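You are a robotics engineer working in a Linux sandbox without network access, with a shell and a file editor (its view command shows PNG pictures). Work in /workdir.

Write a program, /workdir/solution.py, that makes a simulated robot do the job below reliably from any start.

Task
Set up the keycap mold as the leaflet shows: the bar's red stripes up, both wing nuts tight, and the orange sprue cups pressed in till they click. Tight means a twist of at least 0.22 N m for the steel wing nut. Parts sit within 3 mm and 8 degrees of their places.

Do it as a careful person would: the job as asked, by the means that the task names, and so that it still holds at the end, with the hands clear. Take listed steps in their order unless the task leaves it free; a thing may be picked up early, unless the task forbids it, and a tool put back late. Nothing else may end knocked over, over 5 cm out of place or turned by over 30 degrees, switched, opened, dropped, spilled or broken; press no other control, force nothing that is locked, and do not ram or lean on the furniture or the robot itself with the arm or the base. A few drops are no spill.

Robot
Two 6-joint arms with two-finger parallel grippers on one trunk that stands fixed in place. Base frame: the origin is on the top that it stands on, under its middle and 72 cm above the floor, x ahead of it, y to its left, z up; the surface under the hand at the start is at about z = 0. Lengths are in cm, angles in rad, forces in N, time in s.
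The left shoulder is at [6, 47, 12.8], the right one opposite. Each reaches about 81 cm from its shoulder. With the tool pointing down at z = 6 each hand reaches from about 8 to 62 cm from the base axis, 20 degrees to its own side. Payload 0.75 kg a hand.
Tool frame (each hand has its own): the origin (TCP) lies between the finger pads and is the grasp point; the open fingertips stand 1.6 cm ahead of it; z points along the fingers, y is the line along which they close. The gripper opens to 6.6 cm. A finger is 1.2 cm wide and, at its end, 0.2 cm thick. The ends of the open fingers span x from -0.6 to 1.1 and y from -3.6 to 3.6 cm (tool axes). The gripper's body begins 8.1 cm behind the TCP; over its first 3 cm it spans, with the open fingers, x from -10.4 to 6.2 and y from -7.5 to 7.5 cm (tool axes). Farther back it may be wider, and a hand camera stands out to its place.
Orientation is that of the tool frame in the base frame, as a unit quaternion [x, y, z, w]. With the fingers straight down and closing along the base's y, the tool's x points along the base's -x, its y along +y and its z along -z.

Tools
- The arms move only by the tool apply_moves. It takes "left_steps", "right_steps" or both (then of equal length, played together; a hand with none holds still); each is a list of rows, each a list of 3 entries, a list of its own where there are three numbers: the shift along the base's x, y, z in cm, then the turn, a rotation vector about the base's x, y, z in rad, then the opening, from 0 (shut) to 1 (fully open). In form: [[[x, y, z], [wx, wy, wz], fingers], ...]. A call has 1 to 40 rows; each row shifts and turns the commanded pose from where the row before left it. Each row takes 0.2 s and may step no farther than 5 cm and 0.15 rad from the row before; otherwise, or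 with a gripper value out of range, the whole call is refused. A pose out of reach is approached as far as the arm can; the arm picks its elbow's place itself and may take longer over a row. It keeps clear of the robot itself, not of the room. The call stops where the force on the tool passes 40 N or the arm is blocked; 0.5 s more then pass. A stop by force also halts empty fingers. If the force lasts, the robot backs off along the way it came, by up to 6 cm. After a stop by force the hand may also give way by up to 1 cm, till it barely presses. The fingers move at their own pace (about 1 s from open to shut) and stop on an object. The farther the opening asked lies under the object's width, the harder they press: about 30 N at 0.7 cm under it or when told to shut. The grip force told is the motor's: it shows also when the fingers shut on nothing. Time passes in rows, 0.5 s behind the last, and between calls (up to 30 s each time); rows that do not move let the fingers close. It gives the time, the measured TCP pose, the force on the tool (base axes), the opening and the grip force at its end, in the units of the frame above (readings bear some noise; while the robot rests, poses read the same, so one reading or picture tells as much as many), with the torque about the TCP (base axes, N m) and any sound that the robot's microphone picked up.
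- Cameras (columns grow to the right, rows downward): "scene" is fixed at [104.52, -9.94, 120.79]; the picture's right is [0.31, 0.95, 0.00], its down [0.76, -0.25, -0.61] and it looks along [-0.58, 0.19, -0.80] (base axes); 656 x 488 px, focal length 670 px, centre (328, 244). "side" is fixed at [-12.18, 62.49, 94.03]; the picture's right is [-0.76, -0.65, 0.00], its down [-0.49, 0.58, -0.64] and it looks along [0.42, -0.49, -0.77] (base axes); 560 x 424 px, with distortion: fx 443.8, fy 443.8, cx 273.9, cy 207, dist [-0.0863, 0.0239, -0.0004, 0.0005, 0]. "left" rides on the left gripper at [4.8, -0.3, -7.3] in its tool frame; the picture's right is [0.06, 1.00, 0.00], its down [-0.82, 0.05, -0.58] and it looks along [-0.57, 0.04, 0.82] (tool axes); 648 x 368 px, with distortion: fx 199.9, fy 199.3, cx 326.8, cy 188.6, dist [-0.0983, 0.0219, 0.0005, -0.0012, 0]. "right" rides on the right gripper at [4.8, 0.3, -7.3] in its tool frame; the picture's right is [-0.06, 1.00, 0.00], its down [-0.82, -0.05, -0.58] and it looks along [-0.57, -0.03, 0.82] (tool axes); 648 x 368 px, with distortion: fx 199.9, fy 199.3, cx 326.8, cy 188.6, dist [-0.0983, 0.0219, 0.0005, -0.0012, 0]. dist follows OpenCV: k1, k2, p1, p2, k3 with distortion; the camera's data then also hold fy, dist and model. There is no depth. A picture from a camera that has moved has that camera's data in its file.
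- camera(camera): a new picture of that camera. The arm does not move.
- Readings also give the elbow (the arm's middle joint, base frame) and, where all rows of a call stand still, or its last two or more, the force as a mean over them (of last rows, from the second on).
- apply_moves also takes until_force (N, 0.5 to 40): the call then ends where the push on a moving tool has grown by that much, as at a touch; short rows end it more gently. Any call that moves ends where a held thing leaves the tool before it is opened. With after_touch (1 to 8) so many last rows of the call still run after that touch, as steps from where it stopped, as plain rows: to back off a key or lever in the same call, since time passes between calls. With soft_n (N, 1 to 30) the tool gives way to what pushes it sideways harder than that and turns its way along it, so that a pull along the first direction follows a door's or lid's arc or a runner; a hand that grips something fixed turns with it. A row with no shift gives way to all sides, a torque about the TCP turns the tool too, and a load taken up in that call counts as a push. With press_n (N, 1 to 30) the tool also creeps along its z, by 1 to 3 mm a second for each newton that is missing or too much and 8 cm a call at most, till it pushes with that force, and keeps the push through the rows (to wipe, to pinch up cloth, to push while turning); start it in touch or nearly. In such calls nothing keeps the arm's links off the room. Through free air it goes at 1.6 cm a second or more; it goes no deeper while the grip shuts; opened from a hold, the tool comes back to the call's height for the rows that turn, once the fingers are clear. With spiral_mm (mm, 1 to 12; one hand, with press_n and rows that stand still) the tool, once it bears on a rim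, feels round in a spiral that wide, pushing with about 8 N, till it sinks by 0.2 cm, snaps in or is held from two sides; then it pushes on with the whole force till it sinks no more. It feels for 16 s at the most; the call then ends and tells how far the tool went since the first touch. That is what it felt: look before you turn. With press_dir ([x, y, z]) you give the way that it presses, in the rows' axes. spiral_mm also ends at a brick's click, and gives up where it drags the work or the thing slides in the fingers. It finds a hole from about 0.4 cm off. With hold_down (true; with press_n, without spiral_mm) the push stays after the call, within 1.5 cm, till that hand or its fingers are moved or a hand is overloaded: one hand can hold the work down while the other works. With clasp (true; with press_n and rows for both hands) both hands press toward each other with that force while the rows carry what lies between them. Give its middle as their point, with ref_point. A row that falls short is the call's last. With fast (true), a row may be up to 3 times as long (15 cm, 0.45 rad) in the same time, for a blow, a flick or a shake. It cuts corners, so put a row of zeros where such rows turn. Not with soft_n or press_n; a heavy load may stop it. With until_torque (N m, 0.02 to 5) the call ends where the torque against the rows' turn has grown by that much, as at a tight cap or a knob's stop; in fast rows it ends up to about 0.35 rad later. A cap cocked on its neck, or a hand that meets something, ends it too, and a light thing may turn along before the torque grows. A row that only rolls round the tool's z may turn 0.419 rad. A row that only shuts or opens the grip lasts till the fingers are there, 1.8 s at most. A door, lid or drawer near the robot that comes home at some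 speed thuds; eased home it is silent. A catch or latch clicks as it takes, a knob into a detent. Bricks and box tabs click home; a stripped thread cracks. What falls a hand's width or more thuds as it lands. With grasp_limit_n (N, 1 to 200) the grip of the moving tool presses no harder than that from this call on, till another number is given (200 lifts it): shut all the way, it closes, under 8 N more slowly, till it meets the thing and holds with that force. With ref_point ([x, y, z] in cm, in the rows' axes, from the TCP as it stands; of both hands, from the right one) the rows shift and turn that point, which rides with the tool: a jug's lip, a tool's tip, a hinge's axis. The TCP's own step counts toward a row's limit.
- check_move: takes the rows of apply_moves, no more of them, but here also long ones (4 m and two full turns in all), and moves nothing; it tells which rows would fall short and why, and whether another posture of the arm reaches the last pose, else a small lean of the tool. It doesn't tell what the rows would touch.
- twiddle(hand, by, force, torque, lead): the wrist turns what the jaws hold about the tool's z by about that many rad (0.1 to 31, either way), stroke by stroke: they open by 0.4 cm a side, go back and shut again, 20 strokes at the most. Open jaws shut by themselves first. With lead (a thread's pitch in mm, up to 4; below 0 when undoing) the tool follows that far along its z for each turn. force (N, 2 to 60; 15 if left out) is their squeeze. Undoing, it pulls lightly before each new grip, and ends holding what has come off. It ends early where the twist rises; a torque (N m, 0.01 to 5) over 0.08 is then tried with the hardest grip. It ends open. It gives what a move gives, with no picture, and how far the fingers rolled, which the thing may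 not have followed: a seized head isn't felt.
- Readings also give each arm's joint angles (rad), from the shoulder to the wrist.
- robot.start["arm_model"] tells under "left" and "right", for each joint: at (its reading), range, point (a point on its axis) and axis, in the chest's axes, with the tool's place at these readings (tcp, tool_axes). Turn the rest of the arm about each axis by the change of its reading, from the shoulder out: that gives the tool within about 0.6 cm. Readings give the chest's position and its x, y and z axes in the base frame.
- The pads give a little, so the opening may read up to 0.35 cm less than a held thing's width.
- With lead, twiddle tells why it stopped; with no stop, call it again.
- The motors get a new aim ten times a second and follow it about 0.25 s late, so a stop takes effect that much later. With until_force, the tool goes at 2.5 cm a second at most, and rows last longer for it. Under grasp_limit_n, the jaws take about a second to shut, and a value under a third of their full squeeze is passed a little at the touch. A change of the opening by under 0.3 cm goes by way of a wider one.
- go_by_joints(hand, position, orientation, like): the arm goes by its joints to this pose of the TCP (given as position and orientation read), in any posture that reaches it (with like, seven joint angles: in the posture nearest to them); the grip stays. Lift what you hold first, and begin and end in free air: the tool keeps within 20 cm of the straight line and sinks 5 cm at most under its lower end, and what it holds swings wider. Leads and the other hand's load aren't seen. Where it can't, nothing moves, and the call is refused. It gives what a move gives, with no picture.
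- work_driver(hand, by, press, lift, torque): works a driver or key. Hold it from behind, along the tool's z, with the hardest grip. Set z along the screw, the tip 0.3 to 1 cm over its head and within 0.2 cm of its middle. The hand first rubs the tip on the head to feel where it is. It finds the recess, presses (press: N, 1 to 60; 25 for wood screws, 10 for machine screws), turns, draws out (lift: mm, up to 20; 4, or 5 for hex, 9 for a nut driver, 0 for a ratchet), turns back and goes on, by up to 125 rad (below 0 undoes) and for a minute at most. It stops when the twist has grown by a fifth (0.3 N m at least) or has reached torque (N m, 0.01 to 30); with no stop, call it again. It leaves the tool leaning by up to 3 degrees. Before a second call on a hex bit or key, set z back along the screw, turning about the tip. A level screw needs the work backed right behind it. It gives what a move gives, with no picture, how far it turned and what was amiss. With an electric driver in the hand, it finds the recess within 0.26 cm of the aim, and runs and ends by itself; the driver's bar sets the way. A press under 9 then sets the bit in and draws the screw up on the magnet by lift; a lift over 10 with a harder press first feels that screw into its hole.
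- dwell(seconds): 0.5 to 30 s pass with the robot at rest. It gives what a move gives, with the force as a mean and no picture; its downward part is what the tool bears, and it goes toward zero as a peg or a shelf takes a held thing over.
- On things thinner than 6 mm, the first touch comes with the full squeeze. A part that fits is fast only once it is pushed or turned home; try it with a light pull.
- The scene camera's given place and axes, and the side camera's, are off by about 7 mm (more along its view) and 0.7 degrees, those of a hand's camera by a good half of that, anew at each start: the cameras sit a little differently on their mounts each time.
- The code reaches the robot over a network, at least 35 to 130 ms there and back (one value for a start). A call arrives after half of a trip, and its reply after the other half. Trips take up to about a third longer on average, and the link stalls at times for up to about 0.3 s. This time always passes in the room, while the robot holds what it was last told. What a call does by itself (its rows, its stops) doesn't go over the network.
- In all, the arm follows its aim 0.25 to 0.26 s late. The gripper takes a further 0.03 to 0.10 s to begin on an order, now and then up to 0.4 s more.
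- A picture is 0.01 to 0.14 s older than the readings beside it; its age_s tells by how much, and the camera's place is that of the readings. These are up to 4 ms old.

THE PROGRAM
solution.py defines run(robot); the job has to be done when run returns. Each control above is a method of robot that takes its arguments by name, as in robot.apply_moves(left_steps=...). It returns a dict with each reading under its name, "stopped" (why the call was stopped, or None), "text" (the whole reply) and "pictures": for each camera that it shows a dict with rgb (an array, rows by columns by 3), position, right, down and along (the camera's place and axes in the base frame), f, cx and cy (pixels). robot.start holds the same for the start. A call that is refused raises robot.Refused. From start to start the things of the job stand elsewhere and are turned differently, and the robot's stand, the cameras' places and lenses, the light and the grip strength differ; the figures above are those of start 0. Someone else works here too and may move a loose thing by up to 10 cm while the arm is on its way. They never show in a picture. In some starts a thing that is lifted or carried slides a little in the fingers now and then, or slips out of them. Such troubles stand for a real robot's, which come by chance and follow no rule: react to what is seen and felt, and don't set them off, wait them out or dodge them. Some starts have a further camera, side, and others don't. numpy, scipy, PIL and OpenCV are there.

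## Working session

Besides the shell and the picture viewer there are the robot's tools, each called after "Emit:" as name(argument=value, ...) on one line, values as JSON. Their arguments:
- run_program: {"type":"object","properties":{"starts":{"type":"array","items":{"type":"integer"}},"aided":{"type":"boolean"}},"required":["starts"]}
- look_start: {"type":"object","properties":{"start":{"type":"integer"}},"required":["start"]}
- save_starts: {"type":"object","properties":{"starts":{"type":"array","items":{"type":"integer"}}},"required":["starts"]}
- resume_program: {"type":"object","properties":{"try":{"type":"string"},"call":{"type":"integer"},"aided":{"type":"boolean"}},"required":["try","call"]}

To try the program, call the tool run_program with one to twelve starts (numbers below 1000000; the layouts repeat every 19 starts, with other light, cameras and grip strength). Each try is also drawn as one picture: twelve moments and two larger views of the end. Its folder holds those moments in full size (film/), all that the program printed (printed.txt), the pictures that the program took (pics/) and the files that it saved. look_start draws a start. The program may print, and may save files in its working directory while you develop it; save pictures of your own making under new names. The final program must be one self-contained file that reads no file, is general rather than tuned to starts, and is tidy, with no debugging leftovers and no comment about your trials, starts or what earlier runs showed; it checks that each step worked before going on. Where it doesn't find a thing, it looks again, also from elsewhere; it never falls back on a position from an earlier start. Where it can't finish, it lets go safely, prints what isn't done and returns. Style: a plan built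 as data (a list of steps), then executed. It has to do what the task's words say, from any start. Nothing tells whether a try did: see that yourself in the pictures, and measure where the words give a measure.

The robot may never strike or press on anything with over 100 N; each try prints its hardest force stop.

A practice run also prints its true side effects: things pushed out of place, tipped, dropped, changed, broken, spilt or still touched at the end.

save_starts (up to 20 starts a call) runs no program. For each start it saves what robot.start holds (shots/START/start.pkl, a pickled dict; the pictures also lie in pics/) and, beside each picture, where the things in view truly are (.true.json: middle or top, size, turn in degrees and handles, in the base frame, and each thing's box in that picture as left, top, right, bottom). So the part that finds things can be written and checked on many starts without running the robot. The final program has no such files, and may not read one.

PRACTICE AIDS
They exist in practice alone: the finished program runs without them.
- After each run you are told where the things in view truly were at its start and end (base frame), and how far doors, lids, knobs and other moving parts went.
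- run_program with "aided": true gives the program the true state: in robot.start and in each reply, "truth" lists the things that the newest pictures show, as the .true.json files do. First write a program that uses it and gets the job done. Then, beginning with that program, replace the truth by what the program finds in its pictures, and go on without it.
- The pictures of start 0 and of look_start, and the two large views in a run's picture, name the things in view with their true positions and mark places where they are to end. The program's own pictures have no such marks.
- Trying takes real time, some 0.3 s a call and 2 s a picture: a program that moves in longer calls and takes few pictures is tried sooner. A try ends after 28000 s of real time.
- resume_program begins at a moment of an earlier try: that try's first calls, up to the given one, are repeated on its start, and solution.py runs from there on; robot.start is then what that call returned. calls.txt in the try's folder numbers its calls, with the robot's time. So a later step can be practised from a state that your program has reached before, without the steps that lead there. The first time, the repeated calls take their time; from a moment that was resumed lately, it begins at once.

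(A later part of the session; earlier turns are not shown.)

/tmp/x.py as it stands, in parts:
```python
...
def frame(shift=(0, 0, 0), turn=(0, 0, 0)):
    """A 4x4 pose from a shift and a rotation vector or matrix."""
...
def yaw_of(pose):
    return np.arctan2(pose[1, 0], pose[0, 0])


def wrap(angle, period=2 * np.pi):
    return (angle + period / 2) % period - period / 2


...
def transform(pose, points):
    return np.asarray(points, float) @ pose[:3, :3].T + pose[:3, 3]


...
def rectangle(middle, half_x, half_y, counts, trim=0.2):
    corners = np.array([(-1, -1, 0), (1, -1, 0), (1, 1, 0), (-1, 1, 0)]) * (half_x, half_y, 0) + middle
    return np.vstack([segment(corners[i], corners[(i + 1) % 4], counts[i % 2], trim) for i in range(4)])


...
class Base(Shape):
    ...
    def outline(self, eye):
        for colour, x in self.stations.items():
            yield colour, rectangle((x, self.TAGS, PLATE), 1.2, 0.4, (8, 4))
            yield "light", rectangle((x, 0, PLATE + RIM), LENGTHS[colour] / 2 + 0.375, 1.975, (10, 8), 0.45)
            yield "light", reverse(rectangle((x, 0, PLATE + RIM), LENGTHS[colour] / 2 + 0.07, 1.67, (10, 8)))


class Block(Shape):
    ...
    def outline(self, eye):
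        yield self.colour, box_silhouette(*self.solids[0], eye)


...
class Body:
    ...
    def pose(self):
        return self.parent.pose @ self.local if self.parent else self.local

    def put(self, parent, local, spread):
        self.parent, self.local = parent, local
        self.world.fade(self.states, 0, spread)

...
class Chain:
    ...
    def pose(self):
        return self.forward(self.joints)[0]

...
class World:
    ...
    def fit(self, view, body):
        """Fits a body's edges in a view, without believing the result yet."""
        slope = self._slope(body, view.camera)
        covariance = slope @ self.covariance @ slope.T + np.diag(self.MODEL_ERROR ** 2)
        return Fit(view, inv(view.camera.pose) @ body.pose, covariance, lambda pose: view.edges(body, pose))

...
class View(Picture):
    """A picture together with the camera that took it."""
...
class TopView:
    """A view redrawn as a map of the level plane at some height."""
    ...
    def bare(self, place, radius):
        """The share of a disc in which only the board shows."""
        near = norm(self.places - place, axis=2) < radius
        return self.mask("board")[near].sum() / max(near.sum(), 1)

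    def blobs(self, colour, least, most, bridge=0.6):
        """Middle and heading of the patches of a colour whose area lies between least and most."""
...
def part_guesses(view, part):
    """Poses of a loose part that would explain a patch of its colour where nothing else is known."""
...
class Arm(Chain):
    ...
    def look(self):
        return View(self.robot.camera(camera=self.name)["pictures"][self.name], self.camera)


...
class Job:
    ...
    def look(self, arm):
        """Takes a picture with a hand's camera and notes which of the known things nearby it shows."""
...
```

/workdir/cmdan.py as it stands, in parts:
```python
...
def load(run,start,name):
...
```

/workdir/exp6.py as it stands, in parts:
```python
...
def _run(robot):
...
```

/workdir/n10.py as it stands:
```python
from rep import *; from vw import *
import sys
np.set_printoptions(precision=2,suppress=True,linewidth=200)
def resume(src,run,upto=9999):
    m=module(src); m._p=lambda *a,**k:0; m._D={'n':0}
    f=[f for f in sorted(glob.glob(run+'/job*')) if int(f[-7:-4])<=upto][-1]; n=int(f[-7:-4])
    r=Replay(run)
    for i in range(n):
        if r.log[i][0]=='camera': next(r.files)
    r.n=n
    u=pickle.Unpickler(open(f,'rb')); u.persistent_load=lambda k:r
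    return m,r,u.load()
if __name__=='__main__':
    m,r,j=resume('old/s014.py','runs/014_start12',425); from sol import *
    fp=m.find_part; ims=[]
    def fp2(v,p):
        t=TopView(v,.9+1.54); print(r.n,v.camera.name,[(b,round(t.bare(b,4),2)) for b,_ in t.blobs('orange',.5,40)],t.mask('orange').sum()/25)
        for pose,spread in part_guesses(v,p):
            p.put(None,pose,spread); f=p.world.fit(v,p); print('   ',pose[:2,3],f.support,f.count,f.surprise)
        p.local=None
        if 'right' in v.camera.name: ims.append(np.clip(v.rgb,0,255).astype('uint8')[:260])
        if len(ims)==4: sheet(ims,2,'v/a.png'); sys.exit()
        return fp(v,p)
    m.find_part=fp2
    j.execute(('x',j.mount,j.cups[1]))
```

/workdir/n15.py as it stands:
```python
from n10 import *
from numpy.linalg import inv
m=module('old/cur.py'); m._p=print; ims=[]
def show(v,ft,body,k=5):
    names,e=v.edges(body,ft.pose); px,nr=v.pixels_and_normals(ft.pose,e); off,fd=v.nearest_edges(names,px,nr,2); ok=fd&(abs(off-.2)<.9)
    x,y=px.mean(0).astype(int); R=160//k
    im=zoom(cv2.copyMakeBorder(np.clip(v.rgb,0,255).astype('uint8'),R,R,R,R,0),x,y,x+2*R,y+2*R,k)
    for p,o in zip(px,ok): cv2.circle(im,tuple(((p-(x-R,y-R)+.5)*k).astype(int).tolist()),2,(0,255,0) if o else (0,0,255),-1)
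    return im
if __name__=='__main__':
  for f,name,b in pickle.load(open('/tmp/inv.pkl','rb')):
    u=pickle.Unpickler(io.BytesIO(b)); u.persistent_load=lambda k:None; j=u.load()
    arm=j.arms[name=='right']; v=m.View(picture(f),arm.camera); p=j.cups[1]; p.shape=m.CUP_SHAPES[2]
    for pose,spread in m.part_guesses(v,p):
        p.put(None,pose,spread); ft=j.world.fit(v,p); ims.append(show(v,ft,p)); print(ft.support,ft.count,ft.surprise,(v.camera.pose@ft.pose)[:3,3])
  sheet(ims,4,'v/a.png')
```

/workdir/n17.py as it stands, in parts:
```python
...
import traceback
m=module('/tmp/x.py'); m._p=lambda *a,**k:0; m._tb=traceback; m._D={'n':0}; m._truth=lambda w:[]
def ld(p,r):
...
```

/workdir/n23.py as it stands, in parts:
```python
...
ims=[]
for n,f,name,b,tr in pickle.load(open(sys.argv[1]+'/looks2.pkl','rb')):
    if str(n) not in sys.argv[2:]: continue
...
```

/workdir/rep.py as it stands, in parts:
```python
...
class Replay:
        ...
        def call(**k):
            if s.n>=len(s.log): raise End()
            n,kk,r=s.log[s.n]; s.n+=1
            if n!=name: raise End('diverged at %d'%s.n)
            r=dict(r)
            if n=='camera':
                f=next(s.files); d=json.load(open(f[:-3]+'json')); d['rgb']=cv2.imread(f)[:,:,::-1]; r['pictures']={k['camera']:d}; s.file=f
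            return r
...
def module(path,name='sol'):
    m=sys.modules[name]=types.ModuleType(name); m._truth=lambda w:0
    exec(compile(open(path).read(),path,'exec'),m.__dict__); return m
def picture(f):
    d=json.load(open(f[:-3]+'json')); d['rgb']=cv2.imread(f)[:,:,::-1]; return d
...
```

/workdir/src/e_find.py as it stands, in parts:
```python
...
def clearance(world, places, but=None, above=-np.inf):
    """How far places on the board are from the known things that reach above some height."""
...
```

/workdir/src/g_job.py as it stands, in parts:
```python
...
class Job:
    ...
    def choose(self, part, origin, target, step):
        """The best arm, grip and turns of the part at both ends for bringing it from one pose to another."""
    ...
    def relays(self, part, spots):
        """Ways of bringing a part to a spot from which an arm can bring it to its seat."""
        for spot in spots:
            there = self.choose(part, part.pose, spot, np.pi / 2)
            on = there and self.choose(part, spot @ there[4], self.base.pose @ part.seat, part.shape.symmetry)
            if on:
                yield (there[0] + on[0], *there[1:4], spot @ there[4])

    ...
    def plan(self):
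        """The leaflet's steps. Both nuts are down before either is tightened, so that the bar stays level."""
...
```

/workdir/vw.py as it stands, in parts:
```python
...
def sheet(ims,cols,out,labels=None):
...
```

Emit:
run_program(starts=[42,43,44,45,46,47], aided=true)

```text
start 42: the program ran to its end; ended at 488 s after 327 calls; force stops 0; side effects: none; picture: runs/038_start42/film.png
truly, at the start (base frame, cm): pink mold block middle [22.2, 20.5, 2.0], turned -86.0 degrees; small mold core middle [29.7, -25.5, 1.7], turned -93.0 degrees; teal mold block middle [26.2, 29.0, 2.0], turned -89.0 degrees; large mold core middle [21.7, -18.5, 1.7], turned -89.0 degrees; yellow mold block middle [30.2, 22.5, 2.0], turned -87.0 degrees; medium mold core middle [29.2, -17.5, 1.7], turned -91.0 degrees; mold clamp bar middle [18.7, 1.5, 2.3], turned -90.0 degrees; steel wing nut middle [38.2, 24.5, 1.9], turned -90.0 degrees; steel wing nut middle [38.2, 31.5, 1.9], turned -90.0 degrees; sprue cup middle [38.2, -22.5, 2.0], turned -90.0 degrees; sprue cup middle [38.2, -27.8, 2.0], turned -90.0 degrees; sprue cup middle [38.2, -33.1, 2.0], turned -90.0 degrees; mold clamp base middle [27.2, 1.5, 4.3], turned -90.0 degrees; keycap mold board middle [30.7, 1.5, 1.0], turned -90.0 degrees; yellow tray middle [27.2, -50.5, 1.5], turned -90.0 degrees; keycap mold leaflet middle [58.7, 41.5, 13.3], turned -90.0 degrees
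truly, at the end (base frame, cm): pink mold block middle [22.0, 20.7, 2.0], turned -86.0 degrees; small mold core middle [29.5, -25.6, 1.7], turned -93.0 degrees; teal mold block middle [26.9, 25.5, 2.0], turned -117.0 degrees; large mold core middle [22.9, -16.1, 1.7], turned -90.0 degrees; yellow mold block middle [30.1, 22.7, 2.0], turned -90.0 degrees; medium mold core middle [29.2, -10.5, 3.5], turned -60.0 degrees; mold clamp bar middle [18.6, 1.5, 2.3], turned -90.0 degrees; steel wing nut middle [38.2, 24.5, 1.9], turned -87.0 degrees; steel wing nut middle [38.2, 31.5, 1.9], turned -90.0 degrees; sprue cup middle [37.4, -19.8, 2.0], turned -82.0 degrees; sprue cup middle [38.3, -27.8, 2.0], turned -84.0 degrees; sprue cup middle [38.4, -33.1, 2.0], turned -89.0 degrees; yellow tray middle [27.2, -50.5, 1.5], turned -90.0 degrees; keycap mold leaflet middle [58.7, 41.5, 13.3], turned -90.0 degrees; mold clamp base middle [27.2, 1.5, 4.3], turned -90.0 degrees; keycap mold board middle [30.7, 1.5, 1.0], turned -90.0 degrees
03] [-0.1  0.2  0.5]
   [303 t457] look r spcu1:100 spcu2:100 spcu3:97
   miss [0.19 0.07 0.09] [ 0.3 -0.2  1.5]
   [305 t458] look r spcu1:100 spcu2:100 spcu3:97
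   miss [0.13 0.01 0.07] [ 0.2 -0.1 -0.1]
   [307 t460] look r spcu1:100 spcu2:100 spcu3:95
   miss [-0.14  0.01  0.05] [0.3 0.6 0.7]
   [309 t461] look r base:85 spcu1:100 spcu2:100 spcu3:100
   miss [ 0.13 -0.04  0.05] [ 0.1 -0.1 -0.2]
   [311 t462] look r spcu1:100 spcu2:100 spcu3:97
   miss [0.08 0.02 0.04] [0.4 0.  0.2]
only drop PRACTICE DROP row 3
   LOST sprue cup 1 from [ 37.962 -33.022   0.924] hand [ 32.222 -17.062  11.623] call 314
   [318 t473] look l base:100 bar:100
   [320 t478] look r base:100 bar:100
   [322 t480] look l base:89 yebl:98 winu1:81 winu2:79
   [324 t483] look r base:89 copibl:100 spcu2:100 spcu3:100
SURVEY 316 325 sprue cup 1 (array([ 38.1, -33. ,   0.9]), 'Cup') [('sprue', [37.4, -19.8, 2.0], -82.0, 0), ('sprue', [38.3, -27.8, 2.0], -84.0, 0), ('sprue', [38.4, -33.1, 2.0], -89.0, 0)]
                                                                                                                                                                                                                                                                                                                                                                                                                                                                                                                                                                                                                                                                                                                                                                                                                                                                                                                                                                                                                                                                                                                                                                                                                                                                                                                                                                                                                                                                                                                                                            real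 734

start 43: the program ran to its end; ended at 537 s after 354 calls; force stops 0; side effects: none; picture: runs/038_start43/film.png
truly, at the start (base frame, cm): pink mold block middle [22.2, 20.5, 2.0], turned -86.0 degrees; small mold core middle [29.7, -25.5, 1.7], turned -93.0 degrees; teal mold block middle [26.2, 29.0, 2.0], turned -89.0 degrees; large mold core middle [21.7, -18.5, 1.7], turned -89.0 degrees; yellow mold block middle [30.2, 22.5, 2.0], turned -87.0 degrees; medium mold core middle [29.2, -17.5, 1.7], turned -91.0 degrees; mold clamp bar middle [18.7, 1.5, 2.3], turned -90.0 degrees; steel wing nut middle [38.2, 24.5, 1.9], turned -90.0 degrees; steel wing nut middle [38.2, 31.5, 1.9], turned -90.0 degrees; sprue cup middle [38.2, -22.5, 2.0], turned -90.0 degrees; sprue cup middle [38.2, -27.8, 2.0], turned -90.0 degrees; sprue cup middle [38.2, -33.1, 2.0], turned -90.0 degrees; mold clamp base middle [27.2, 1.5, 4.3], turned -90.0 degrees; keycap mold board middle [30.7, 1.5, 1.0], turned -90.0 degrees; yellow tray middle [27.2, -50.5, 1.5], turned -90.0 degrees; keycap mold leaflet middle [58.4, 43.6, 13.3], turned -89.0 degrees
truly, at the end (base frame, cm): pink mold block middle [24.6, 14.2, 3.2], turned -88.0 degrees; small mold core middle [27.9, -20.5, 1.7], turned 72.0 degrees; teal mold block middle [27.2, 1.5, 3.2], turned -90.0 degrees; large mold core middle [22.6, -15.5, 1.7], turned -91.0 degrees; yellow mold block middle [27.2, -4.5, 3.2], turned -90.0 degrees; medium mold core middle [31.8, -8.7, 2.5], turned -77.0 degrees; mold clamp bar middle [18.7, 1.7, 2.3], turned -90.0 degrees; steel wing nut middle [38.2, 24.5, 1.9], turned -90.0 degrees; steel wing nut middle [38.1, 31.5, 1.9], turned -89.0 degrees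; sprue cup middle [38.0, -22.7, 2.0], turned -86.0 degrees; sprue cup middle [34.4, -16.1, 2.0], turned -82.0 degrees; sprue cup middle [38.0, -33.1, 2.0], turned -97.0 degrees; yellow tray middle [27.2, -50.5, 1.5], turned -90.0 degrees; keycap mold leaflet middle [58.4, 43.6, 13.3], turned -89.0 degrees; mold clamp base middle [27.2, 1.5, 4.3], turned -90.0 degrees; keycap mold board middle [30.7, 1.5, 1.0], turned -90.0 degrees
   [331 t503] look r base:98 bar:100
   [333 t506] look l base:92 winu1:87 winu2:83
   [335 t508] look r base:100 spcu1:100 spcu3:92
SURVEY 327 336 sprue cup 2 (array([ 37.5, -32.9,   0.9]), 'Cup') [('sprue', [38.2, -22.5, 2.0], -90.0, 0), ('sprue', [34.4, -16.1, 2.0], -82.0, 0), ('sprue', [38.0, -33.1, 2.0], -97.0, 0)]
   pick sprue cup 1 right 0.0
   [338 t514] look r base:87 bar:93 spcu1:100 spcu3:100
   [340 t516] look r base:81 bar:96 spcu1:95 spcu3:98
   miss [-0.12 -0.08 -0.01] [ 0.   0.2 -0.9]
   [342 t517] look r base:84 bar:94 spcu1:95 spcu3:98
   miss [-0.03  0.01  0.  ] [ 0.3 -0.1  0.2]
only drop PRACTICE DROP row 1
   LOST sprue cup 1 from [ 37.61  -22.281   0.914] hand [ 32.521 -14.32   11.593] call 345
   [349 t526] look l base:100 bar:100
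   [351 t532] look r base:98 bar:100
SURVEY 347 352 sprue cup 1 (array([ 37.4, -22.5,   0.9]), 'Cup') [('sprue', [38.0, -22.7, 2.0], -86.0, 0), ('sprue', [34.4, -16.1, 2.0], -82.0, 0), ('sprue', [38.0, -33.1, 2.0], -97.0, 0)]
                                                                                                                                                                                                                                                                                                                                                                                                                                                                                                                                                                                                                                                                                                                                                                                                                                                                                                                                                                                                                                                                                                                                                                                                                                                                                                                                                                                                                                                                                                                                                            real 821

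start 44: the program ran to its end; ended at 660 s after 483 calls; force stops 0; side effects: none; picture: runs/038_start44/film.png
truly, at the start (base frame, cm): pink mold block middle [22.2, 20.5, 2.0], turned -86.0 degrees; small mold core middle [29.7, -25.5, 1.7], turned -93.0 degrees; teal mold block middle [26.2, 29.0, 2.0], turned -89.0 degrees; large mold core middle [21.7, -18.5, 1.7], turned -89.0 degrees; yellow mold block middle [30.2, 22.5, 2.0], turned -87.0 degrees; medium mold core middle [29.2, -17.5, 1.7], turned -91.0 degrees; mold clamp bar middle [18.7, 1.5, 2.3], turned -90.0 degrees; steel wing nut middle [38.2, 24.5, 1.9], turned -90.0 degrees; steel wing nut middle [38.2, 31.5, 1.9], turned -90.0 degrees; sprue cup middle [38.2, -22.5, 2.0], turned -90.0 degrees; sprue cup middle [38.2, -27.8, 2.0], turned -90.0 degrees; sprue cup middle [38.2, -33.1, 2.0], turned -90.0 degrees; mold clamp base middle [27.2, 1.5, 4.3], turned -90.0 degrees; keycap mold board middle [30.7, 1.5, 1.0], turned -90.0 degrees; yellow tray middle [27.2, -50.5, 1.5], turned -90.0 degrees
truly, at the end (base frame, cm): pink mold block middle [27.2, 7.5, 3.2], turned -90.0 degrees; small mold core middle [27.2, 7.5, 4.5], turned -90.0 degrees; teal mold block middle [27.2, 1.5, 3.2], turned -90.0 degrees; large mold core middle [27.2, 1.5, 4.5], turned -90.0 degrees; yellow mold block middle [27.2, -4.5, 3.2], turned -90.0 degrees; medium mold core middle [27.2, -4.5, 4.5], turned -90.0 degrees; mold clamp bar middle [27.2, 1.5, 5.7], turned -90.0 degrees; steel wing nut middle [27.2, -9.7, 7.6], turned 90.0 degrees; steel wing nut middle [27.2, 12.7, 7.6], turned -135.0 degrees; sprue cup middle [27.2, 7.5, 6.5], turned -48.0 degrees; sprue cup middle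 [27.2, 1.5, 6.5], turned -70.0 degrees; sprue cup middle [27.2, -4.5, 6.5], turned 26.0 degrees; yellow tray middle [27.2, -50.5, 1.5], turned -90.0 degrees; keycap mold leaflet middle [58.1, 40.0, 13.3], turned -90.0 degrees; mold clamp base middle [27.2, 1.5, 4.3], turned -90.0 degrees; keycap mold board middle [30.7, 1.5, 1.0], turned -90.0 degrees
cu1:98
   miss [-0.01 -0.04 -0.02] [-0.  -0.2  1.1]
   [466 t638] look r spcu1:100
   miss [-0.02  0.05 -0.01] [ 0.2 -0.1 -0.7]
   [470 t645] look r base:100 bar:96 spcu1:73 spcu2:76 spcu3:80 winu1:93 winu2:77
   held [-0.07 -0.   -0.01 -0.   -0.01  0.01]
   [472 t647] look r base:100 bar:96 spcu1:75 spcu2:80 spcu3:90 winu1:58 winu2:75
   miss [ 0.08 -0.08 -0.04] [-0.3 -0.1 -0.5]
   [474 t648] look r base:100 bar:97 spcu1:74 spcu2:78 spcu3:90 winu1:75 winu2:80
   miss [-0.02 -0.06  0.06] [-0.5  0.3  0.2]
   [476 t650] look r base:100 bar:100 spcu1:80 spcu2:82 spcu3:88 winu1:71 winu2:72
   down [-0.011 -0.018  0.112 -0.002  0.006 -0.003] [0.1, -1.3, 1.8]
   press 0.2 [0.0, -2.6, 2.7] [ 0.038 -0.055  0.082 -0.     0.008  0.002]
   >> 478 apply_moves {'heard': 'snap'}
   press 0.5 [-0.7, -1.4, 5.8] [ 0.005 -0.05  -0.007  0.001  0.009  0.001]
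   [481 t655] look r base:100 bar:92 spcu1:84 spcu2:78 spcu3:80 winu1:78 winu2:86
   left [ 0.027 -0.04   0.021  0.003 -0.008  0.002] 0.02
                                                                                                                                                                                                                                                                                                                                                                                                                                                                                                                                                                                                                                                                                                                                                                                                                                                                                                                                                                                                                                                                                                                                                                                                                                                                                                                                                                                                                                                                                                                                                            real 1133

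start 45: the program ran to its end; ended at 543 s after 371 calls; force stops 0; side effects: none; picture: runs/038_start45/film.png
truly, at the start (base frame, cm): pink mold block middle [22.2, 20.5, 2.0], turned -86.0 degrees; small mold core middle [29.7, -25.5, 1.7], turned -93.0 degrees; teal mold block middle [26.2, 29.0, 2.0], turned -89.0 degrees; large mold core middle [21.7, -18.5, 1.7], turned -89.0 degrees; yellow mold block middle [30.2, 22.5, 2.0], turned -87.0 degrees; medium mold core middle [29.2, -17.5, 1.7], turned -91.0 degrees; mold clamp bar middle [18.7, 1.5, 2.3], turned -90.0 degrees; steel wing nut middle [38.2, 24.5, 1.9], turned -90.0 degrees; steel wing nut middle [38.2, 31.5, 1.9], turned -90.0 degrees; sprue cup middle [38.2, -22.5, 2.0], turned -90.0 degrees; sprue cup middle [38.2, -27.8, 2.0], turned -90.0 degrees; sprue cup middle [38.2, -33.1, 2.0], turned -90.0 degrees; mold clamp base middle [27.2, 1.5, 4.3], turned -90.0 degrees; keycap mold board middle [30.7, 1.5, 1.0], turned -90.0 degrees; yellow tray middle [27.2, -50.5, 1.5], turned -90.0 degrees
truly, at the end (base frame, cm): pink mold block middle [25.3, 12.3, 3.2], turned -83.0 degrees; small mold core middle [28.0, -21.4, 1.7], turned 85.0 degrees; teal mold block middle [27.2, 1.5, 3.2], turned -90.0 degrees; large mold core middle [21.6, -18.7, 1.7], turned -90.0 degrees; yellow mold block middle [27.2, -4.5, 3.2], turned -90.0 degrees; medium mold core middle [30.5, -12.9, 1.9], turned 32.0 degrees; mold clamp bar middle [18.6, 1.7, 2.3], turned -90.0 degrees; steel wing nut middle [38.2, 24.5, 1.9], turned -90.0 degrees; steel wing nut middle [34.9, 26.3, 1.9], turned -102.0 degrees; sprue cup middle [35.7, -21.2, 2.0], turned -82.0 degrees; sprue cup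 middle [38.8, -25.7, 2.0], turned -80.0 degrees; sprue cup middle [36.0, -32.4, 2.0], turned -77.0 degrees; yellow tray middle [27.2, -50.5, 1.5], turned -90.0 degrees; mold clamp base middle [27.2, 1.5, 4.3], turned -90.0 degrees; keycap mold leaflet middle [58.8, 45.6, 13.3], turned -90.0 degrees; keycap mold board middle [30.7, 1.5, 1.0], turned -90.0 degrees
0 spcu1:100 spcu3:97
SURVEY 341 350 sprue cup 2 (array([ 35.6, -32.6,   0.9]), 'ToppledCup') [('sprue', [38.2, -22.5, 2.0], -90.0, 0), ('sprue', [38.8, -25.7, 2.0], -80.0, 79), ('sprue', [36.0, -32.4, 2.0], -77.0, 79)]
   pick sprue cup 1 right 0.0
   [352 t514] look r base:91 bar:86 spcu1:100 spcu3:90
   [354 t516] look r base:93 bar:95 spcu1:100 spcu3:88
   miss [ 0.04 -0.18 -0.02] [-0.1  0.4 -1.2]
   [356 t517] look r base:90 bar:96 spcu1:100 spcu3:83
   miss [-0.07 -0.08  0.  ] [0.2 0.6 1.3]
   [358 t518] look r base:90 bar:97 spcu1:98 spcu3:83
   miss [ 0.03  0.09 -0.02] [ 0.7  0.5 -0.5]
only drop PRACTICE DROP row 4
   LOST sprue cup 1 from [ 37.899 -22.717   0.898] hand [28.517 -6.914 11.346] call 361
   [366 t533] look l base:99 bar:100
   [368 t536] look r base:99 bar:100
SURVEY 363 369 sprue cup 1 (array([ 35.4, -21.4,   0.9]), 'ToppledCup') [('sprue', [35.7, -21.2, 2.0], -82.0, 79), ('sprue', [38.8, -25.7, 2.0], -80.0, 79), ('sprue', [36.0, -32.4, 2.0], -77.0, 79)]
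                                                                                                                                                                                                                                                                                                                                                                                                                                                                                                                                                                                                                                                                                                                                                                                                                                                                                                                                                                                                                                                                                                                                                                                                                                                                                                                                                                                                                                                                                                                                                            real 855

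start 46: the program ran to its end; ended at 488 s after 304 calls; force stops 0; side effects: none; picture: runs/038_start46/film.png
truly, at the start (base frame, cm): pink mold block middle [22.2, 20.5, 2.0], turned -86.0 degrees; small mold core middle [29.7, -25.5, 1.7], turned -93.0 degrees; teal mold block middle [26.2, 29.0, 2.0], turned -89.0 degrees; large mold core middle [21.7, -18.5, 1.7], turned -89.0 degrees; yellow mold block middle [30.2, 22.5, 2.0], turned -87.0 degrees; medium mold core middle [29.2, -17.5, 1.7], turned -91.0 degrees; mold clamp bar middle [18.7, 1.5, 2.3], turned -90.0 degrees; steel wing nut middle [38.2, 24.5, 1.9], turned -90.0 degrees; steel wing nut middle [38.2, 31.5, 1.9], turned -90.0 degrees; sprue cup middle [38.2, -22.5, 2.0], turned -90.0 degrees; sprue cup middle [38.2, -27.8, 2.0], turned -90.0 degrees; sprue cup middle [38.2, -33.1, 2.0], turned -90.0 degrees; mold clamp base middle [27.2, 1.5, 4.3], turned -90.0 degrees; keycap mold board middle [30.7, 1.5, 1.0], turned -90.0 degrees; yellow tray middle [27.2, -50.5, 1.5], turned -90.0 degrees
truly, at the end (base frame, cm): pink mold block middle [17.6, 17.7, 2.0], turned -81.0 degrees; small mold core middle [24.6, -17.3, 1.7], turned -81.0 degrees; teal mold block middle [26.5, 18.9, 2.0], turned -89.0 degrees; large mold core middle [21.3, -27.8, 1.7], turned -91.0 degrees; yellow mold block middle [30.4, 20.6, 2.0], turned -87.0 degrees; medium mold core middle [28.4, -17.5, 1.7], turned 95.0 degrees; mold clamp bar middle [19.1, 1.5, 2.3], turned -91.0 degrees; steel wing nut middle [35.5, 1.6, 1.9], turned -90.0 degrees; steel wing nut middle [38.3, 31.4, 1.9], turned -87.0 degrees; sprue cup middle [37.8, -22.7, 2.0], turned -92.0 degrees; sprue cup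 middle [34.3, -16.1, 2.0], turned -65.0 degrees; sprue cup middle [38.1, -33.1, 2.0], turned -95.0 degrees; yellow tray middle [27.2, -50.5, 1.5], turned -90.0 degrees; keycap mold leaflet middle [58.6, 45.9, 13.3], turned -89.0 degrees; mold clamp base middle [27.2, 1.5, 4.3], turned -90.0 degrees; keycap mold board middle [30.7, 1.5, 1.0], turned -90.0 degrees
 base:100 bar:100
   [281 t452] look r base:100 bar:100
   [283 t455] look l base:91 yebl:91 tebl:94
   [285 t458] look r base:91 spcu1:100 spcu3:100
SURVEY 277 286 sprue cup 2 (array([ 37.5, -33.5,   0.9]), 'Cup') [('sprue', [38.2, -22.5, 2.0], -90.0, 0), ('sprue', [34.3, -16.1, 2.0], -65.0, 0), ('sprue', [38.1, -33.1, 2.0], -95.0, 0)]
   pick sprue cup 1 right 0.0
   [288 t464] look r base:95 spcu1:100 spcu3:100
   [290 t466] look r base:79 spcu1:100 spcu3:100
   miss [-0.08 -0.03 -0.08] [ 0.1  0.2 -2.9]
   [292 t467] look r base:89 spcu1:98 spcu3:100
   miss [ 0.02 -0.01 -0.06] [ 0.1 -0.1  0.1]
only drop PRACTICE DROP row 2
   LOST sprue cup 1 from [ 37.679 -22.879   0.902] hand [ 31.207 -12.349  11.858] call 295
   [299 t478] look l base:100 bar:100
   [301 t482] look r base:100 bar:100
SURVEY 297 302 sprue cup 1 (array([ 37.3, -23. ,   0.9]), 'Cup') [('sprue', [37.8, -22.7, 2.0], -92.0, 0), ('sprue', [34.3, -16.1, 2.0], -65.0, 0), ('sprue', [38.1, -33.1, 2.0], -95.0, 0)]
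                                                                                                                                                                                                                                                                                                                                                                                                                                                                                                                                                                                                                                                                                                                                                                                                                                                                                                                                                                                                                                                                                                                                                                                                                                                                                                                                                                                                                                                                                                                                                            real 737

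start 47: the program ran to its end; ended at 514 s after 332 calls; force stops 0; side effects: none; picture: runs/038_start47/film.png
truly, at the start (base frame, cm): pink mold block middle [22.2, 20.5, 2.0], turned -86.0 degrees; small mold core middle [29.7, -25.5, 1.7], turned -93.0 degrees; teal mold block middle [26.2, 29.0, 2.0], turned -89.0 degrees; large mold core middle [21.7, -18.5, 1.7], turned -89.0 degrees; yellow mold block middle [30.2, 22.5, 2.0], turned -87.0 degrees; medium mold core middle [29.2, -17.5, 1.7], turned -91.0 degrees; mold clamp bar middle [18.7, 1.5, 2.3], turned -90.0 degrees; steel wing nut middle [38.2, 24.5, 1.9], turned -90.0 degrees; steel wing nut middle [38.2, 31.5, 1.9], turned -90.0 degrees; sprue cup middle [38.2, -22.5, 2.0], turned -90.0 degrees; sprue cup middle [38.2, -27.8, 2.0], turned -90.0 degrees; sprue cup middle [38.2, -33.1, 2.0], turned -90.0 degrees; mold clamp base middle [27.2, 1.5, 4.3], turned -90.0 degrees; keycap mold board middle [30.7, 1.5, 1.0], turned -90.0 degrees; yellow tray middle [27.2, -50.5, 1.5], turned -90.0 degrees; keycap mold leaflet middle [58.2, 43.5, 13.3], turned -90.0 degrees
truly, at the end (base frame, cm): pink mold block middle [22.2, 20.6, 2.0], turned -86.0 degrees; small mold core middle [29.9, -25.6, 1.7], turned -94.0 degrees; teal mold block middle [27.2, 1.5, 3.2], turned -90.0 degrees; large mold core middle [21.6, -18.5, 1.7], turned -87.0 degrees; yellow mold block middle [29.1, 15.5, 2.8], turned -89.0 degrees; medium mold core middle [31.7, -7.6, 2.6], turned -15.0 degrees; mold clamp bar middle [18.7, 1.8, 2.3], turned -90.0 degrees; steel wing nut middle [35.7, 1.3, 1.9], turned -90.0 degrees; steel wing nut middle [37.9, 31.6, 1.9], turned -89.0 degrees;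 sprue cup middle [36.2, -17.9, 2.0], turned -84.0 degrees; sprue cup middle [38.1, -27.9, 2.0], turned -96.0 degrees; sprue cup middle [37.6, -33.2, 2.0], turned -104.0 degrees; yellow tray middle [27.2, -50.5, 1.5], turned -90.0 degrees; keycap mold leaflet middle [58.2, 43.5, 13.3], turned -90.0 degrees; mold clamp base middle [27.2, 1.5, 4.3], turned -90.0 degrees; keycap mold board middle [30.7, 1.5, 1.0], turned -90.0 degrees
 'Cup') [('sprue', [36.2, -17.9, 2.0], -84.0, 0), ('sprue', [38.1, -27.9, 2.0], -96.0, 0), ('sprue', [38.2, -33.1, 2.0], -90.0, 0)]
   pick sprue cup 1 right 0.0
   [310 t483] look r base:76 spcu1:100 spcu2:100 spcu3:95
   [312 t485] look r base:63 spcu1:100 spcu2:100 spcu3:94
   miss [ 0.18 -0.01  0.21] [0.2 0.  0.8]
   [314 t486] look r base:71 spcu1:100 spcu2:100 spcu3:95
   miss [0.05 0.01 0.04] [0.2 0.5 1. ]
   [316 t488] look r base:65 spcu1:100 spcu2:89 spcu3:95
   miss [0.05 0.04 0.04] [ 0.3  0.5 -0. ]
only drop PRACTICE DROP row 3
   LOST sprue cup 1 from [ 37.264 -33.152   0.92 ] hand [ 30.873 -17.043  11.407] call 319
   [323 t498] look l base:100 bar:100
   [325 t504] look r base:98 bar:100
   [327 t506] look l base:90
   [329 t509] look r base:94 copibl:100 spcu2:100 spcu3:100
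SURVEY 321 330 sprue cup 1 (array([ 36.7, -33.3,   0.9]), 'Cup') [('sprue', [36.2, -17.9, 2.0], -84.0, 0), ('sprue', [38.1, -27.9, 2.0], -96.0, 0), ('sprue', [37.6, -33.2, 2.0], -104.0, 0)]
                                                                                                                                                                                                                                                                                                                                                                                                                                                                                                                                                                                                                                                                                                                                                                                                                                                                                                                                                                                                                                                                                                                                                                                                                                                                                                                                                                                                                                                                                                                                                            real 758
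```

```bash
cd /workdir; cat > dr.sh <<'E'
for d in runs/$1_start*; do echo "## $d"; grep -h 'Trying to\|SURVEY\|FAILED\|only drop\|Error' $d/printed.txt | sed 's/Trying to [^:]*: //; s/only drop //; s/PRACTICE DROP //; s/array//; s/SURVEY/S/; s/core for the \([a-z]*\) block/\1 core/; s/  */ /g' | tr -d "'()" | sed 's/sprue, //g; s/steel, //g' | cut -c1-${2:-200} | sed ':a;/row [0-9]$/{N;s/\n/ /;ba}'; done
E
python3 - <<'E'
import re,glob,numpy as np
from numpy import array
for d in sorted(glob.glob('runs/038_start*')):
    print('##',d); row=''
    for l in open(d+'/printed.txt'):
        if 'PRACTICE DROP' in l: row=l.split()[-1]
        elif l.startswith('SURVEY'):
            m=re.match(r'SURVEY (\d+) (\d+) (.*?) (False|\(array.*?\'\)) (\[.*)',l); name=m[3]; f=eval(m[4]); t=eval(m[5])
            if 'core' in name: t=[x for x in t if x[0]=={'pink':'small','teal':'large','yellow':'mediu'}[name.split()[3]]]
            elif 'block' in name: t=[x for x in t if x[0][:4]==name[:4]]
            elif f: t=sorted(t,key=lambda x:np.linalg.norm(f[0][:2]-x[1][:2]))[:1]
            if not f or any(x[3]>2 for x in t) or int(m[2])-int(m[1])>12 or (t and np.linalg.norm(f[0][:2]-t[0][1][:2])>1.3): print('  row',row,m[1],m[2],name,f and f[0],[x[1:] for x in t])
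            row='-'
        elif l.startswith(('Trying','only drop')) and 'not found' not in l: print('  ',l.strip()[:150])
E
```

```text
## runs/038_start42
  row 5 23 56 teal block False [([25.9, 23.0, 2.0], -89.0, 0)]
  row - 58 91 teal block False [([25.9, 23.0, 2.0], -89.0, 0)]
  row 6 184 218 core for the yellow block False [([29.2, -10.5, 3.5], -60.0, 56)]
   only drop no arm can bring the wing nut 1 to its place
## runs/038_start43
   Trying to put in the teal block: the teal block is not where it was
  row 5 91 124 pink block False [([24.6, 14.2, 3.2], -88.0, 0)]
  row - 126 159 pink block False [([24.6, 14.2, 3.2], -88.0, 0)]
  row 6 168 202 core for the pink block False [([27.7, -21.2, 2.4], 72.0, 147)]
  row 6 227 261 core for the yellow block False [([31.8, -8.7, 2.5], -77.0, 155)]
   only drop no arm can bring the wing nut 1 to its place
## runs/038_start44
   Trying to put in the core for the pink block: the core for the pink block is not where it was
  row 5 437 440 sprue cup 1 [ 34.4 -28.1   0.9] [([34.7, -27.7, 2.0], -97.0, 49)]
## runs/038_start45
  row 6 94 127 pink block False [([25.3, 12.3, 3.2], -83.0, 0)]
  row - 129 162 pink block False [([25.3, 12.3, 3.2], -83.0, 0)]
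  row 6 171 205 core for the pink block False [([28.1, -21.2, 1.7], 82.0, 180)]
  row 6 230 264 core for the yellow block False [([30.5, -12.9, 1.9], 32.0, 23)]
   only drop no arm can bring the wing nut 1 to its place
  row 3 316 326 sprue cup 3 [ 38.5 -25.9   0.9] [([38.8, -25.7, 2.0], -80.0, 79)]
  row 4 341 350 sprue cup 2 [ 35.6 -32.6   0.9] [([36.0, -32.4, 2.0], -77.0, 79)]
  row 4 363 369 sprue cup 1 [ 35.4 -21.4   0.9] [([35.7, -21.2, 2.0], -82.0, 79)]
## runs/038_start46
   Trying to put in the teal block: no arm can bring the teal block to its place
   Trying to put in the teal block: no arm can bring the teal block to its place
  row 6 62 73 pink block [17.3 17.4  0.9] [([17.6, 17.7, 2.0], -81.0, 180)]
  row 6 87 121 core for the pink block False [([26.2, -17.0, 2.0], -105.0, 36)]
   only drop the core for the teal block is not where it was
  row 5 140 174 core for the yellow block False [([28.4, -17.5, 1.7], 95.0, 180)]
  row 2 228 243 wing nut 2 [38.1 30.9  0.9] [([38.3, 31.4, 1.9], -87.0, 0)]
## runs/038_start47
  row 5 52 85 yellow block False [([29.1, 15.5, 2.8], -89.0, 28)]
  row - 87 120 yellow block False [([29.1, 15.5, 2.8], -89.0, 28)]
  row 6 176 210 core for the yellow block False [([31.7, -7.6, 2.6], -15.0, 156)]
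```

```bash
cd /workdir && python3 - <<'E'
import glob,numpy as np,re,collections
np.set_printoptions(precision=2,suppress=True,linewidth=220)
D=collections.defaultdict(list)
for f in sorted(glob.glob('runs/*/printed.txt')):
    if f[5:8]<'013': continue
    for l in open(f):
        if l.startswith('== STEP'): step=re.sub(r' call.*| \d','',l.strip()[8:])
        if l.startswith('   held ['):
            try: a=np.array([float(x) for x in l.split('[')[1].split(']')[0].split()])
            except Exception: continue
            if len(a)==6: D[step].append(a[2])
for k,v in D.items(): v=np.sort(v); print(k,len(v),np.percentile(v,[5,50,90]),v[-6:])
E
grep -l 'not where it was' runs/01[345]_*/printed.txt runs/02[7]_*/printed.txt runs/03[07]_*/printed.txt | wc -l; grep -h 'put in.*not where it was' runs/01[345]_*/printed.txt runs/02[7]_*/printed.txt runs/03[078]_*/printed.txt | sed 's/.*: //' | sort | uniq -c
```

```text
put in the teal block 58 [-0.11 -0.01  0.12] [0.13 0.14 0.15 0.26 0.38 1.12]
put in the yellow block 55 [-0.02  0.06  0.19] [0.19 0.21 0.26 0.29 0.38 0.38]
put in the pink block 53 [-0.04  0.04  0.13] [0.14 0.18 0.23 0.24 0.31 0.34]
put in the core for the pink block 52 [-0.04  0.04  0.14] [0.14 0.18 0.23 0.27 0.3  0.32]
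put in the core for the teal block 52 [-0.1   0.02  0.14] [0.14 0.16 0.18 0.28 0.32 0.33]
put in the core for the yellow block 52 [-0.12  0.03  0.15] [0.16 0.19 0.2  0.21 0.3  0.32]
put in the clamp bar 50 [-0.07  0.06  0.16] [0.16 0.16 0.16 0.17 0.18 0.23]
put in the wing nut 100 [-0.08  0.06  0.14] [0.18 0.2  0.2  0.21 0.24 0.28]
put in the sprue cup 149 [-0.12  0.01  0.09] [0.1  0.11 0.12 0.12 0.12 0.12]
cup 7 [-0.01  0.05  0.09] [-0.01  0.04  0.05  0.05  0.07  0.13]
bar 1 [0.08 0.08 0.08] [0.08]
26
      3 the core for the pink block is not where it was
      2 the core for the teal block is not where it was
      2 the core for the yellow block is not where it was
     13 the mold is not where it was
      3 the pink block is not where it was
      1 the sprue cup 2 is not where it was
      4 the teal block is not where it was
      6 the wing nut 1 is not where it was
      1 the wing nut 2 is not where it was
      1 the yellow block is not where it was
```

```bash
cd /workdir && grep -c 'mold is not where' runs/*/printed.txt | grep -v ':0' | tr '\n' ' '; cat > moved.py <<'E'
from n15 import *
import re
home={'pink block':(22.2,20.5),'teal block':(26.2,29),'yellow block':(30.2,22.5),'core for the pink block':(29.7,-25.5),'core for the teal block':(21.7,-18.5),'core for the yellow block':(29.2,-17.5)}
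def ld(f):
    u=pickle.Unpickler(open(f,'rb')); u.persistent_load=lambda k:None; return u.load()
for d in sorted(glob.glob('runs/*')):
    if d[5:8]<'013': continue
    jobs=sorted(glob.glob(d+'/job_*'))
    if not jobs: continue
    for l in open(d+'/printed.txt'):
        if l.startswith('== STEP'): n=int(l.split()[-1])
        g=re.match(r'Trying to put in the (.*): the \1 is not where',l)
        if g:
            try:
                a=ld([f for f in jobs if int(f[-7:-4])<=n][-1]); b=ld([f for f in jobs if int(f[-7:-4])>n][0])
                pa=[t for t in a.world.things if t.name==g[1]][0]; pb=[t for t in b.world.things if t.name==g[1]][0]
                s=pb.shape; pts=m.transform(pb.origin,m.rectangle((0,0,0),s.length/2,s.width/2,(12,12),0.01)[:,:3])
                print(d[5:],g[1],pa.pose[:2,3],'->',pb.origin[:2,3],'yaw',round(np.degrees(m.wrap(m.yaw_of(pb.origin)-m.yaw_of(pa.pose),s.period))),'clear',m.clearance(a.world,pts,pa).min().round(1))
            except Exception as e: print(d,g[1],repr(e))
E
python3 moved.py
```

```text
runs/013_start11/printed.txt:5 runs/013_start13/printed.txt:5 runs/013_start14/printed.txt:1 runs/013_start18/printed.txt:2 013_start14 core for the pink block [ 29.48 -25.89] -> [ 21.5  -27.48] yaw 2 clear 4.7
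013_start15 wing nut 1 [38.34 31.29] -> [18.79 -2.69] yaw 88 clear 3.1
runs/014_start12 sprue cup 2 AttributeError("'Body' object has no attribute 'origin'")
014_start21 core for the teal block [ 21.35 -18.59] -> [ 16.69 -22.47] yaw -14 clear 8.4
014_start22 pink block [22.11 20.5 ] -> [22.51 25.83] yaw 7 clear 9.7
014_start23 wing nut 1 [38.14 31.6 ] -> [18.49  6.39] yaw 88 clear 3.2
014_start25 core for the teal block [ 21.35 -18.94] -> [ 17.32 -23.95] yaw -4 clear 8.3
014_start26 wing nut 1 [38.8 31.2] -> [18.68 -2.61] yaw 88 clear 3.1
014_start9 core for the pink block [ 28.93 -25.5 ] -> [ 21.72 -23.65] yaw -2 clear 0.8
016_start28 teal block [25.59 28.97] -> [30.91 32.37] yaw 0 clear 4.3
027_start38 teal block [25.56 28.92] -> [16.87 34.22] yaw 10 clear 10.2
027_start41 wing nut 1 [38.02 24.33] -> [18.39 -2.6 ] yaw -4 clear 3.0
030_start43 core for the yellow block [ 28.79 -17.42] -> [ 23.27 -16.55] yaw -6 clear 3.0
030_start45 wing nut 1 [38.56 24.34] -> [20.68  3.32] yaw 89 clear 1.1
030_start50 teal block [26.39 29.09] -> [33.12 31.26] yaw 4 clear 2.9
030_start51 core for the yellow block [ 28.85 -17.88] -> [ 21.85 -19.19] yaw 2 clear 5.4
037_start59 wing nut 1 [37.92 24.42] -> [19.89  4.6 ] yaw -52 clear 1.5
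037_start61 pink block [22.18 20.49] -> [28.85 18.59] yaw 1 clear 2.4
037_start63 teal block [26.49 28.57] -> [35.16 27.46] yaw 4 clear 0.9
038_start43 teal block [25.42 29.06] -> [27.91 33.85] yaw 0 clear 6.6
038_start44 core for the pink block [ 29.17 -26.02] -> [ 20.07 -29.93] yaw -7 clear 6.6
```

```bash
cd /workdir && cat > n25.py <<'E'
from n15 import *
import itertools
from multiprocessing import Pool
m._p=lambda *a,**k:0
def ld(f):
    u=pickle.Unpickler(open(f,'rb')); u.persistent_load=lambda k:None; return u.load()
d='runs/037_start55'; steps=[l.strip()[8:].rsplit(' call ',1) for l in open(d+'/printed.txt') if l.startswith('== STEP put')]
def one(a):
    w,n=a; j=ld(d+'/job_%03d.pkl'%int(n)); rng=np.random.default_rng(1)
    if not hasattr(j.bar,'seat'): j.plan()
    p=[t for t in j.world.things if w=='put in the '+t.name][0]; s=p.shape; p0=p.pose; bad=[]; k=0; rel=0
    if p is j.bar: return ''
    while k<int(sys.argv[1]):
        a=rng.uniform(0,6.3); q=m.frame(rng.uniform(5,10)*np.array([np.cos(a),np.sin(a),0]))@p0@m.frame(turn=(0,0,rng.uniform(-.26,.26)))
        c=m.clearance(j.world,m.transform(q,m.rectangle((0,0,0),s.length/2,s.width/2,(12,12),0.01)[:,:3]),p).min()
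        if c<0.5 or not 15<q[0,3]<45.5 or not -38<q[1,3]<41: continue
        k+=1; p.local=q; p.shape=s
        if j.choose(p,q,j.base.pose@p.seat,s.symmetry): continue
        rel+=1
        spots=[j.base.pose@m.frame((x,y,0)) for x,y in itertools.product((0,-4,4),(8.5,-8.5))]
        spots=[x for x in spots if m.clearance(j.world,[x[:2,3]],p)[0]>3]
        if not next(j.relays(p,spots),None): bad.append((q[:2,3].round(1).tolist(),round(float(c),1)))
    return '%s relay %d bad %d %s'%(p.name,rel,len(bad),bad[:6])
for l in Pool(2).imap(one,steps): print(l,flush=True)
E
time OMP_NUM_THREADS=1 python3 n25.py 40
```

```text
teal block relay 0 bad 0 []
yellow block relay 0 bad 0 []
pink block relay 0 bad 0 []
core for the pink block relay 0 bad 0 []
core for the teal block relay 0 bad 0 []
core for the yellow block relay 0 bad 0 []

wing nut 1 relay 40 bad 0 []
wing nut 2 relay 0 bad 0 []
sprue cup 3 relay 0 bad 0 []
sprue cup 2 relay 0 bad 0 []
sprue cup 1 relay 0 bad 0 []
real	2m5.049s
user	3m26.468s
sys	0m0.146s
```

```bash
cd /workdir && ls runs/038_start42 | head -14 | tr '\n' ' '; python3 pv.py runs/038_start42 27 31 35 39; cat pv.py vw.py
```

```text
calls.txt dev.pkl film film.png job_012.pkl job_091.pkl ov_006.jpg ov_008.jpg ov_010.jpg ov_012.jpg ov_014.jpg ov_016.jpg ov_025.jpg ov_027.jpg import sys,glob,cv2
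from vw import *
run=sys.argv[1]; ns=[int(a) for a in sys.argv[2:]]
calls=[int(l.split()[0]) for l in open(run+'/calls.txt') if 'camera' in l]
files=[f for f in sorted(glob.glob(run+'/pics/*.png'),key=lambda f:int(f.split('/')[-1].split('_')[0])) if '/000_' not in f]
fs=[files[calls.index(n)] for n in ns]
sheet([zoom(cv2.imread(f)[:,:,::-1],120,20,540,280,1.0) for f in fs],3,'v/a.png',ns)
import cv2,numpy as np,pickle
def sheet(ims,cols,out,labels=None):
    ims=[np.ascontiguousarray(i) for i in ims]
    H=max(i.shape[0] for i in ims);W=max(i.shape[1] for i in ims)
    ims=[cv2.copyMakeBorder(i,0,H-i.shape[0],0,W-i.shape[1],cv2.BORDER_CONSTANT) for i in ims]
    if labels:
        for i,l in zip(ims,labels):
            cv2.putText(i,str(l),(4,16),0,0.55,(0,0,0),3);cv2.putText(i,str(l),(4,16),0,0.55,(255,255,0),1)
    while len(ims)%cols: ims.append(ims[0]*0)
    cv2.imwrite(out,np.vstack([np.hstack(ims[i*cols:i*cols+cols]) for i in range(len(ims)//cols)])[:,:,::-1])
def zoom(im,x0,y0,x1,y1,k): return cv2.resize(im[y0:y1,x0:x1],None,fx=k,fy=k,interpolation=cv2.INTER_CUBIC)Traceback (most recent call last):
  File "/workdir/pv.py", line 6, in <module>
    fs=[files[calls.index(n)] for n in ns]
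              ~~~~~~~~~~~^^^
ValueError: 39 is not in list
```

View /workdir/v/a.png

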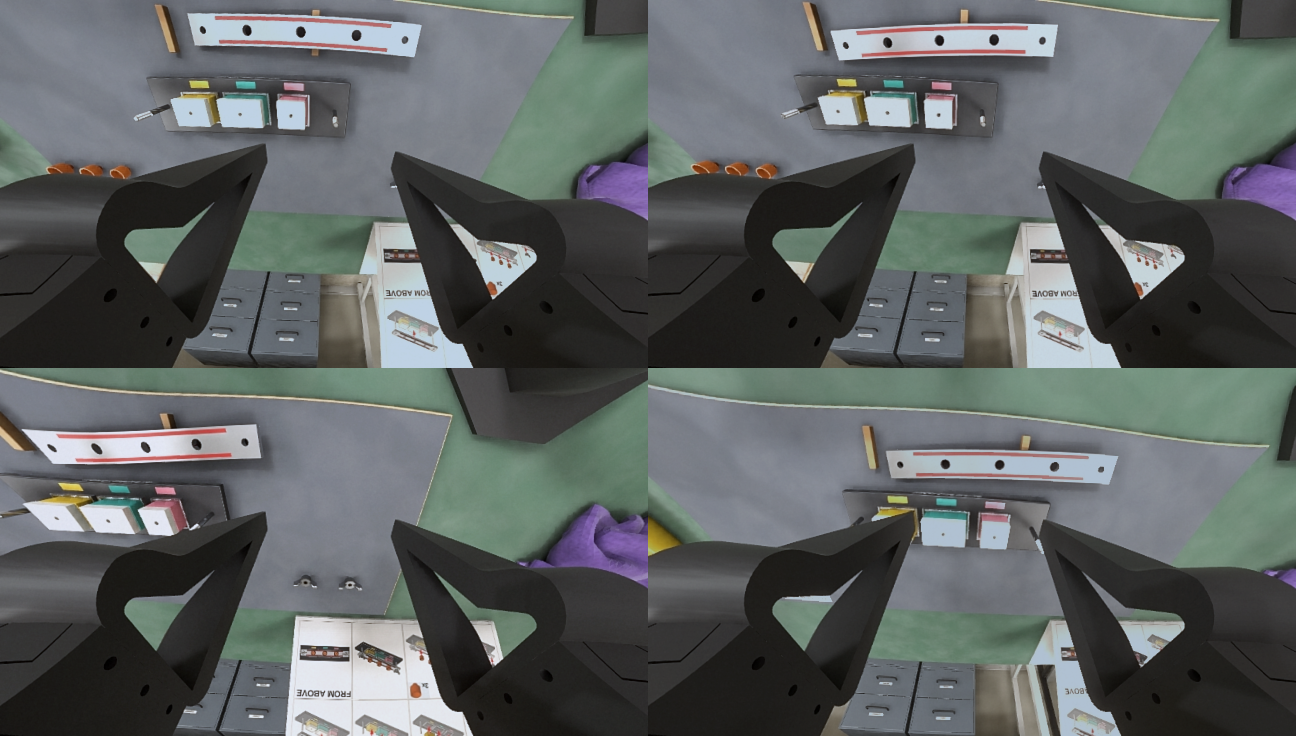

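```bash
cd /workdir && cat > n26.py <<'E'
# replays a drop experiment and stores the job at each look
from n10 import *
import traceback
for run in sys.argv[2:]:
    open('/tmp/x.py','w').write(open('old/s%s.py'%run[5:8]).read()+open(sys.argv[1]).read())
    m=module('/tmp/x.py'); m._p=lambda *a,**k:0; m._tb=traceback; m._D={'n':0}; m._truth=lambda w:[]
    out=[]; look=m.Job.look; r=Replay(run)
    class P(pickle.Pickler):
        def persistent_id(s,o): return 'robot' if isinstance(o,Replay) else None
    def l2(s,arm):
        v=look(s,arm)
        if not all(t.known for t in s.world.things):
            b=io.BytesIO(); P(b).dump(s); out.append((r.n,r.file,arm.name,b.getvalue(),r.log[r.n-1][2].get('truth',[])))
        return v
    m.Job.look=l2
    try:
        with contextlib.redirect_stdout(io.StringIO()): m._run(r)
    except Exception as e: print(repr(e))
    print(run,r.n,len(out)); pickle.dump(out,open(run+'/looks2.pkl','wb'))
E
export OMP_NUM_THREADS=1; (python3 n26.py exp6.py runs/038_start4[235] & python3 n26.py exp6.py runs/038_start4[467]; wait)
cat > n27.py <<'E'
from n15 import *
ims=[]
for a in sys.argv[1:]:
  run,ns=a.split(':')
  for n,f,name,b,tr in pickle.load(open('runs/038_start'+run+'/looks2.pkl','rb')):
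    if not int(ns.split('-')[0])<=n<=int(ns.split('-')[1]): continue
    u=pickle.Unpickler(io.BytesIO(b)); u.persistent_load=lambda k:None; j=u.load()
    arm=j.arms[name=='right']; v=m.View(picture(f),arm.camera); p=[t for t in j.world.things if not t.known][0]
    fs=[]
    for pose,spread in m.part_guesses(v,p):
        p.put(None,pose,spread); fs.append(j.world.fit(v,p))
    t=m.TopView(v,.9+.7*p.shape.height)
    print(run,n,p.name,[(b,round(float(t.bare(b,4)),2)) for b,_ in t.blobs(p.shape.colour,4,90)],len(fs),end=' ')
    if fs:
        ft=max(fs,key=lambda f:f.support); print(round(ft.support,2),ft.count,sum(len(e) for _,e in p.shape.outline(inv(ft.pose)[:3,3])),end=''); ims.append(show(v,ft,p,3))
    print()
if ims: sheet(ims,4,'v/a.png')
E
python3 n27.py 42:25-56
```

```text
runs/038_start42 327 66
runs/038_start43 354 76
runs/038_start45 371 77
runs/038_start44 483 26
runs/038_start46 304 60
runs/038_start47 332 67
42 25 teal block [(array([25.82, 23.16]), 0.22)] 0 
42 27 teal block [(array([25.78, 22.88]), 0.12)] 0 
42 29 teal block [(array([26.61, 23.26]), 0.15)] 0 
42 31 teal block [] 0 
42 33 teal block [(array([25.81, 23.16]), 0.22)] 0 
42 35 teal block [] 0 
42 37 teal block [(array([26.47, 23.1 ]), 0.1)] 0 
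42 40 teal block [] 0 
42 43 teal block [(array([25.72, 23.28]), 0.17)] 0 
42 46 teal block [(array([25.82, 22.97]), 0.12)] 0 
42 49 teal block [] 0 
42 51 teal block [] 0 
42 53 teal block [(array([25.88, 22.95]), 0.17)] 0 
42 55 teal block [] 0 
```

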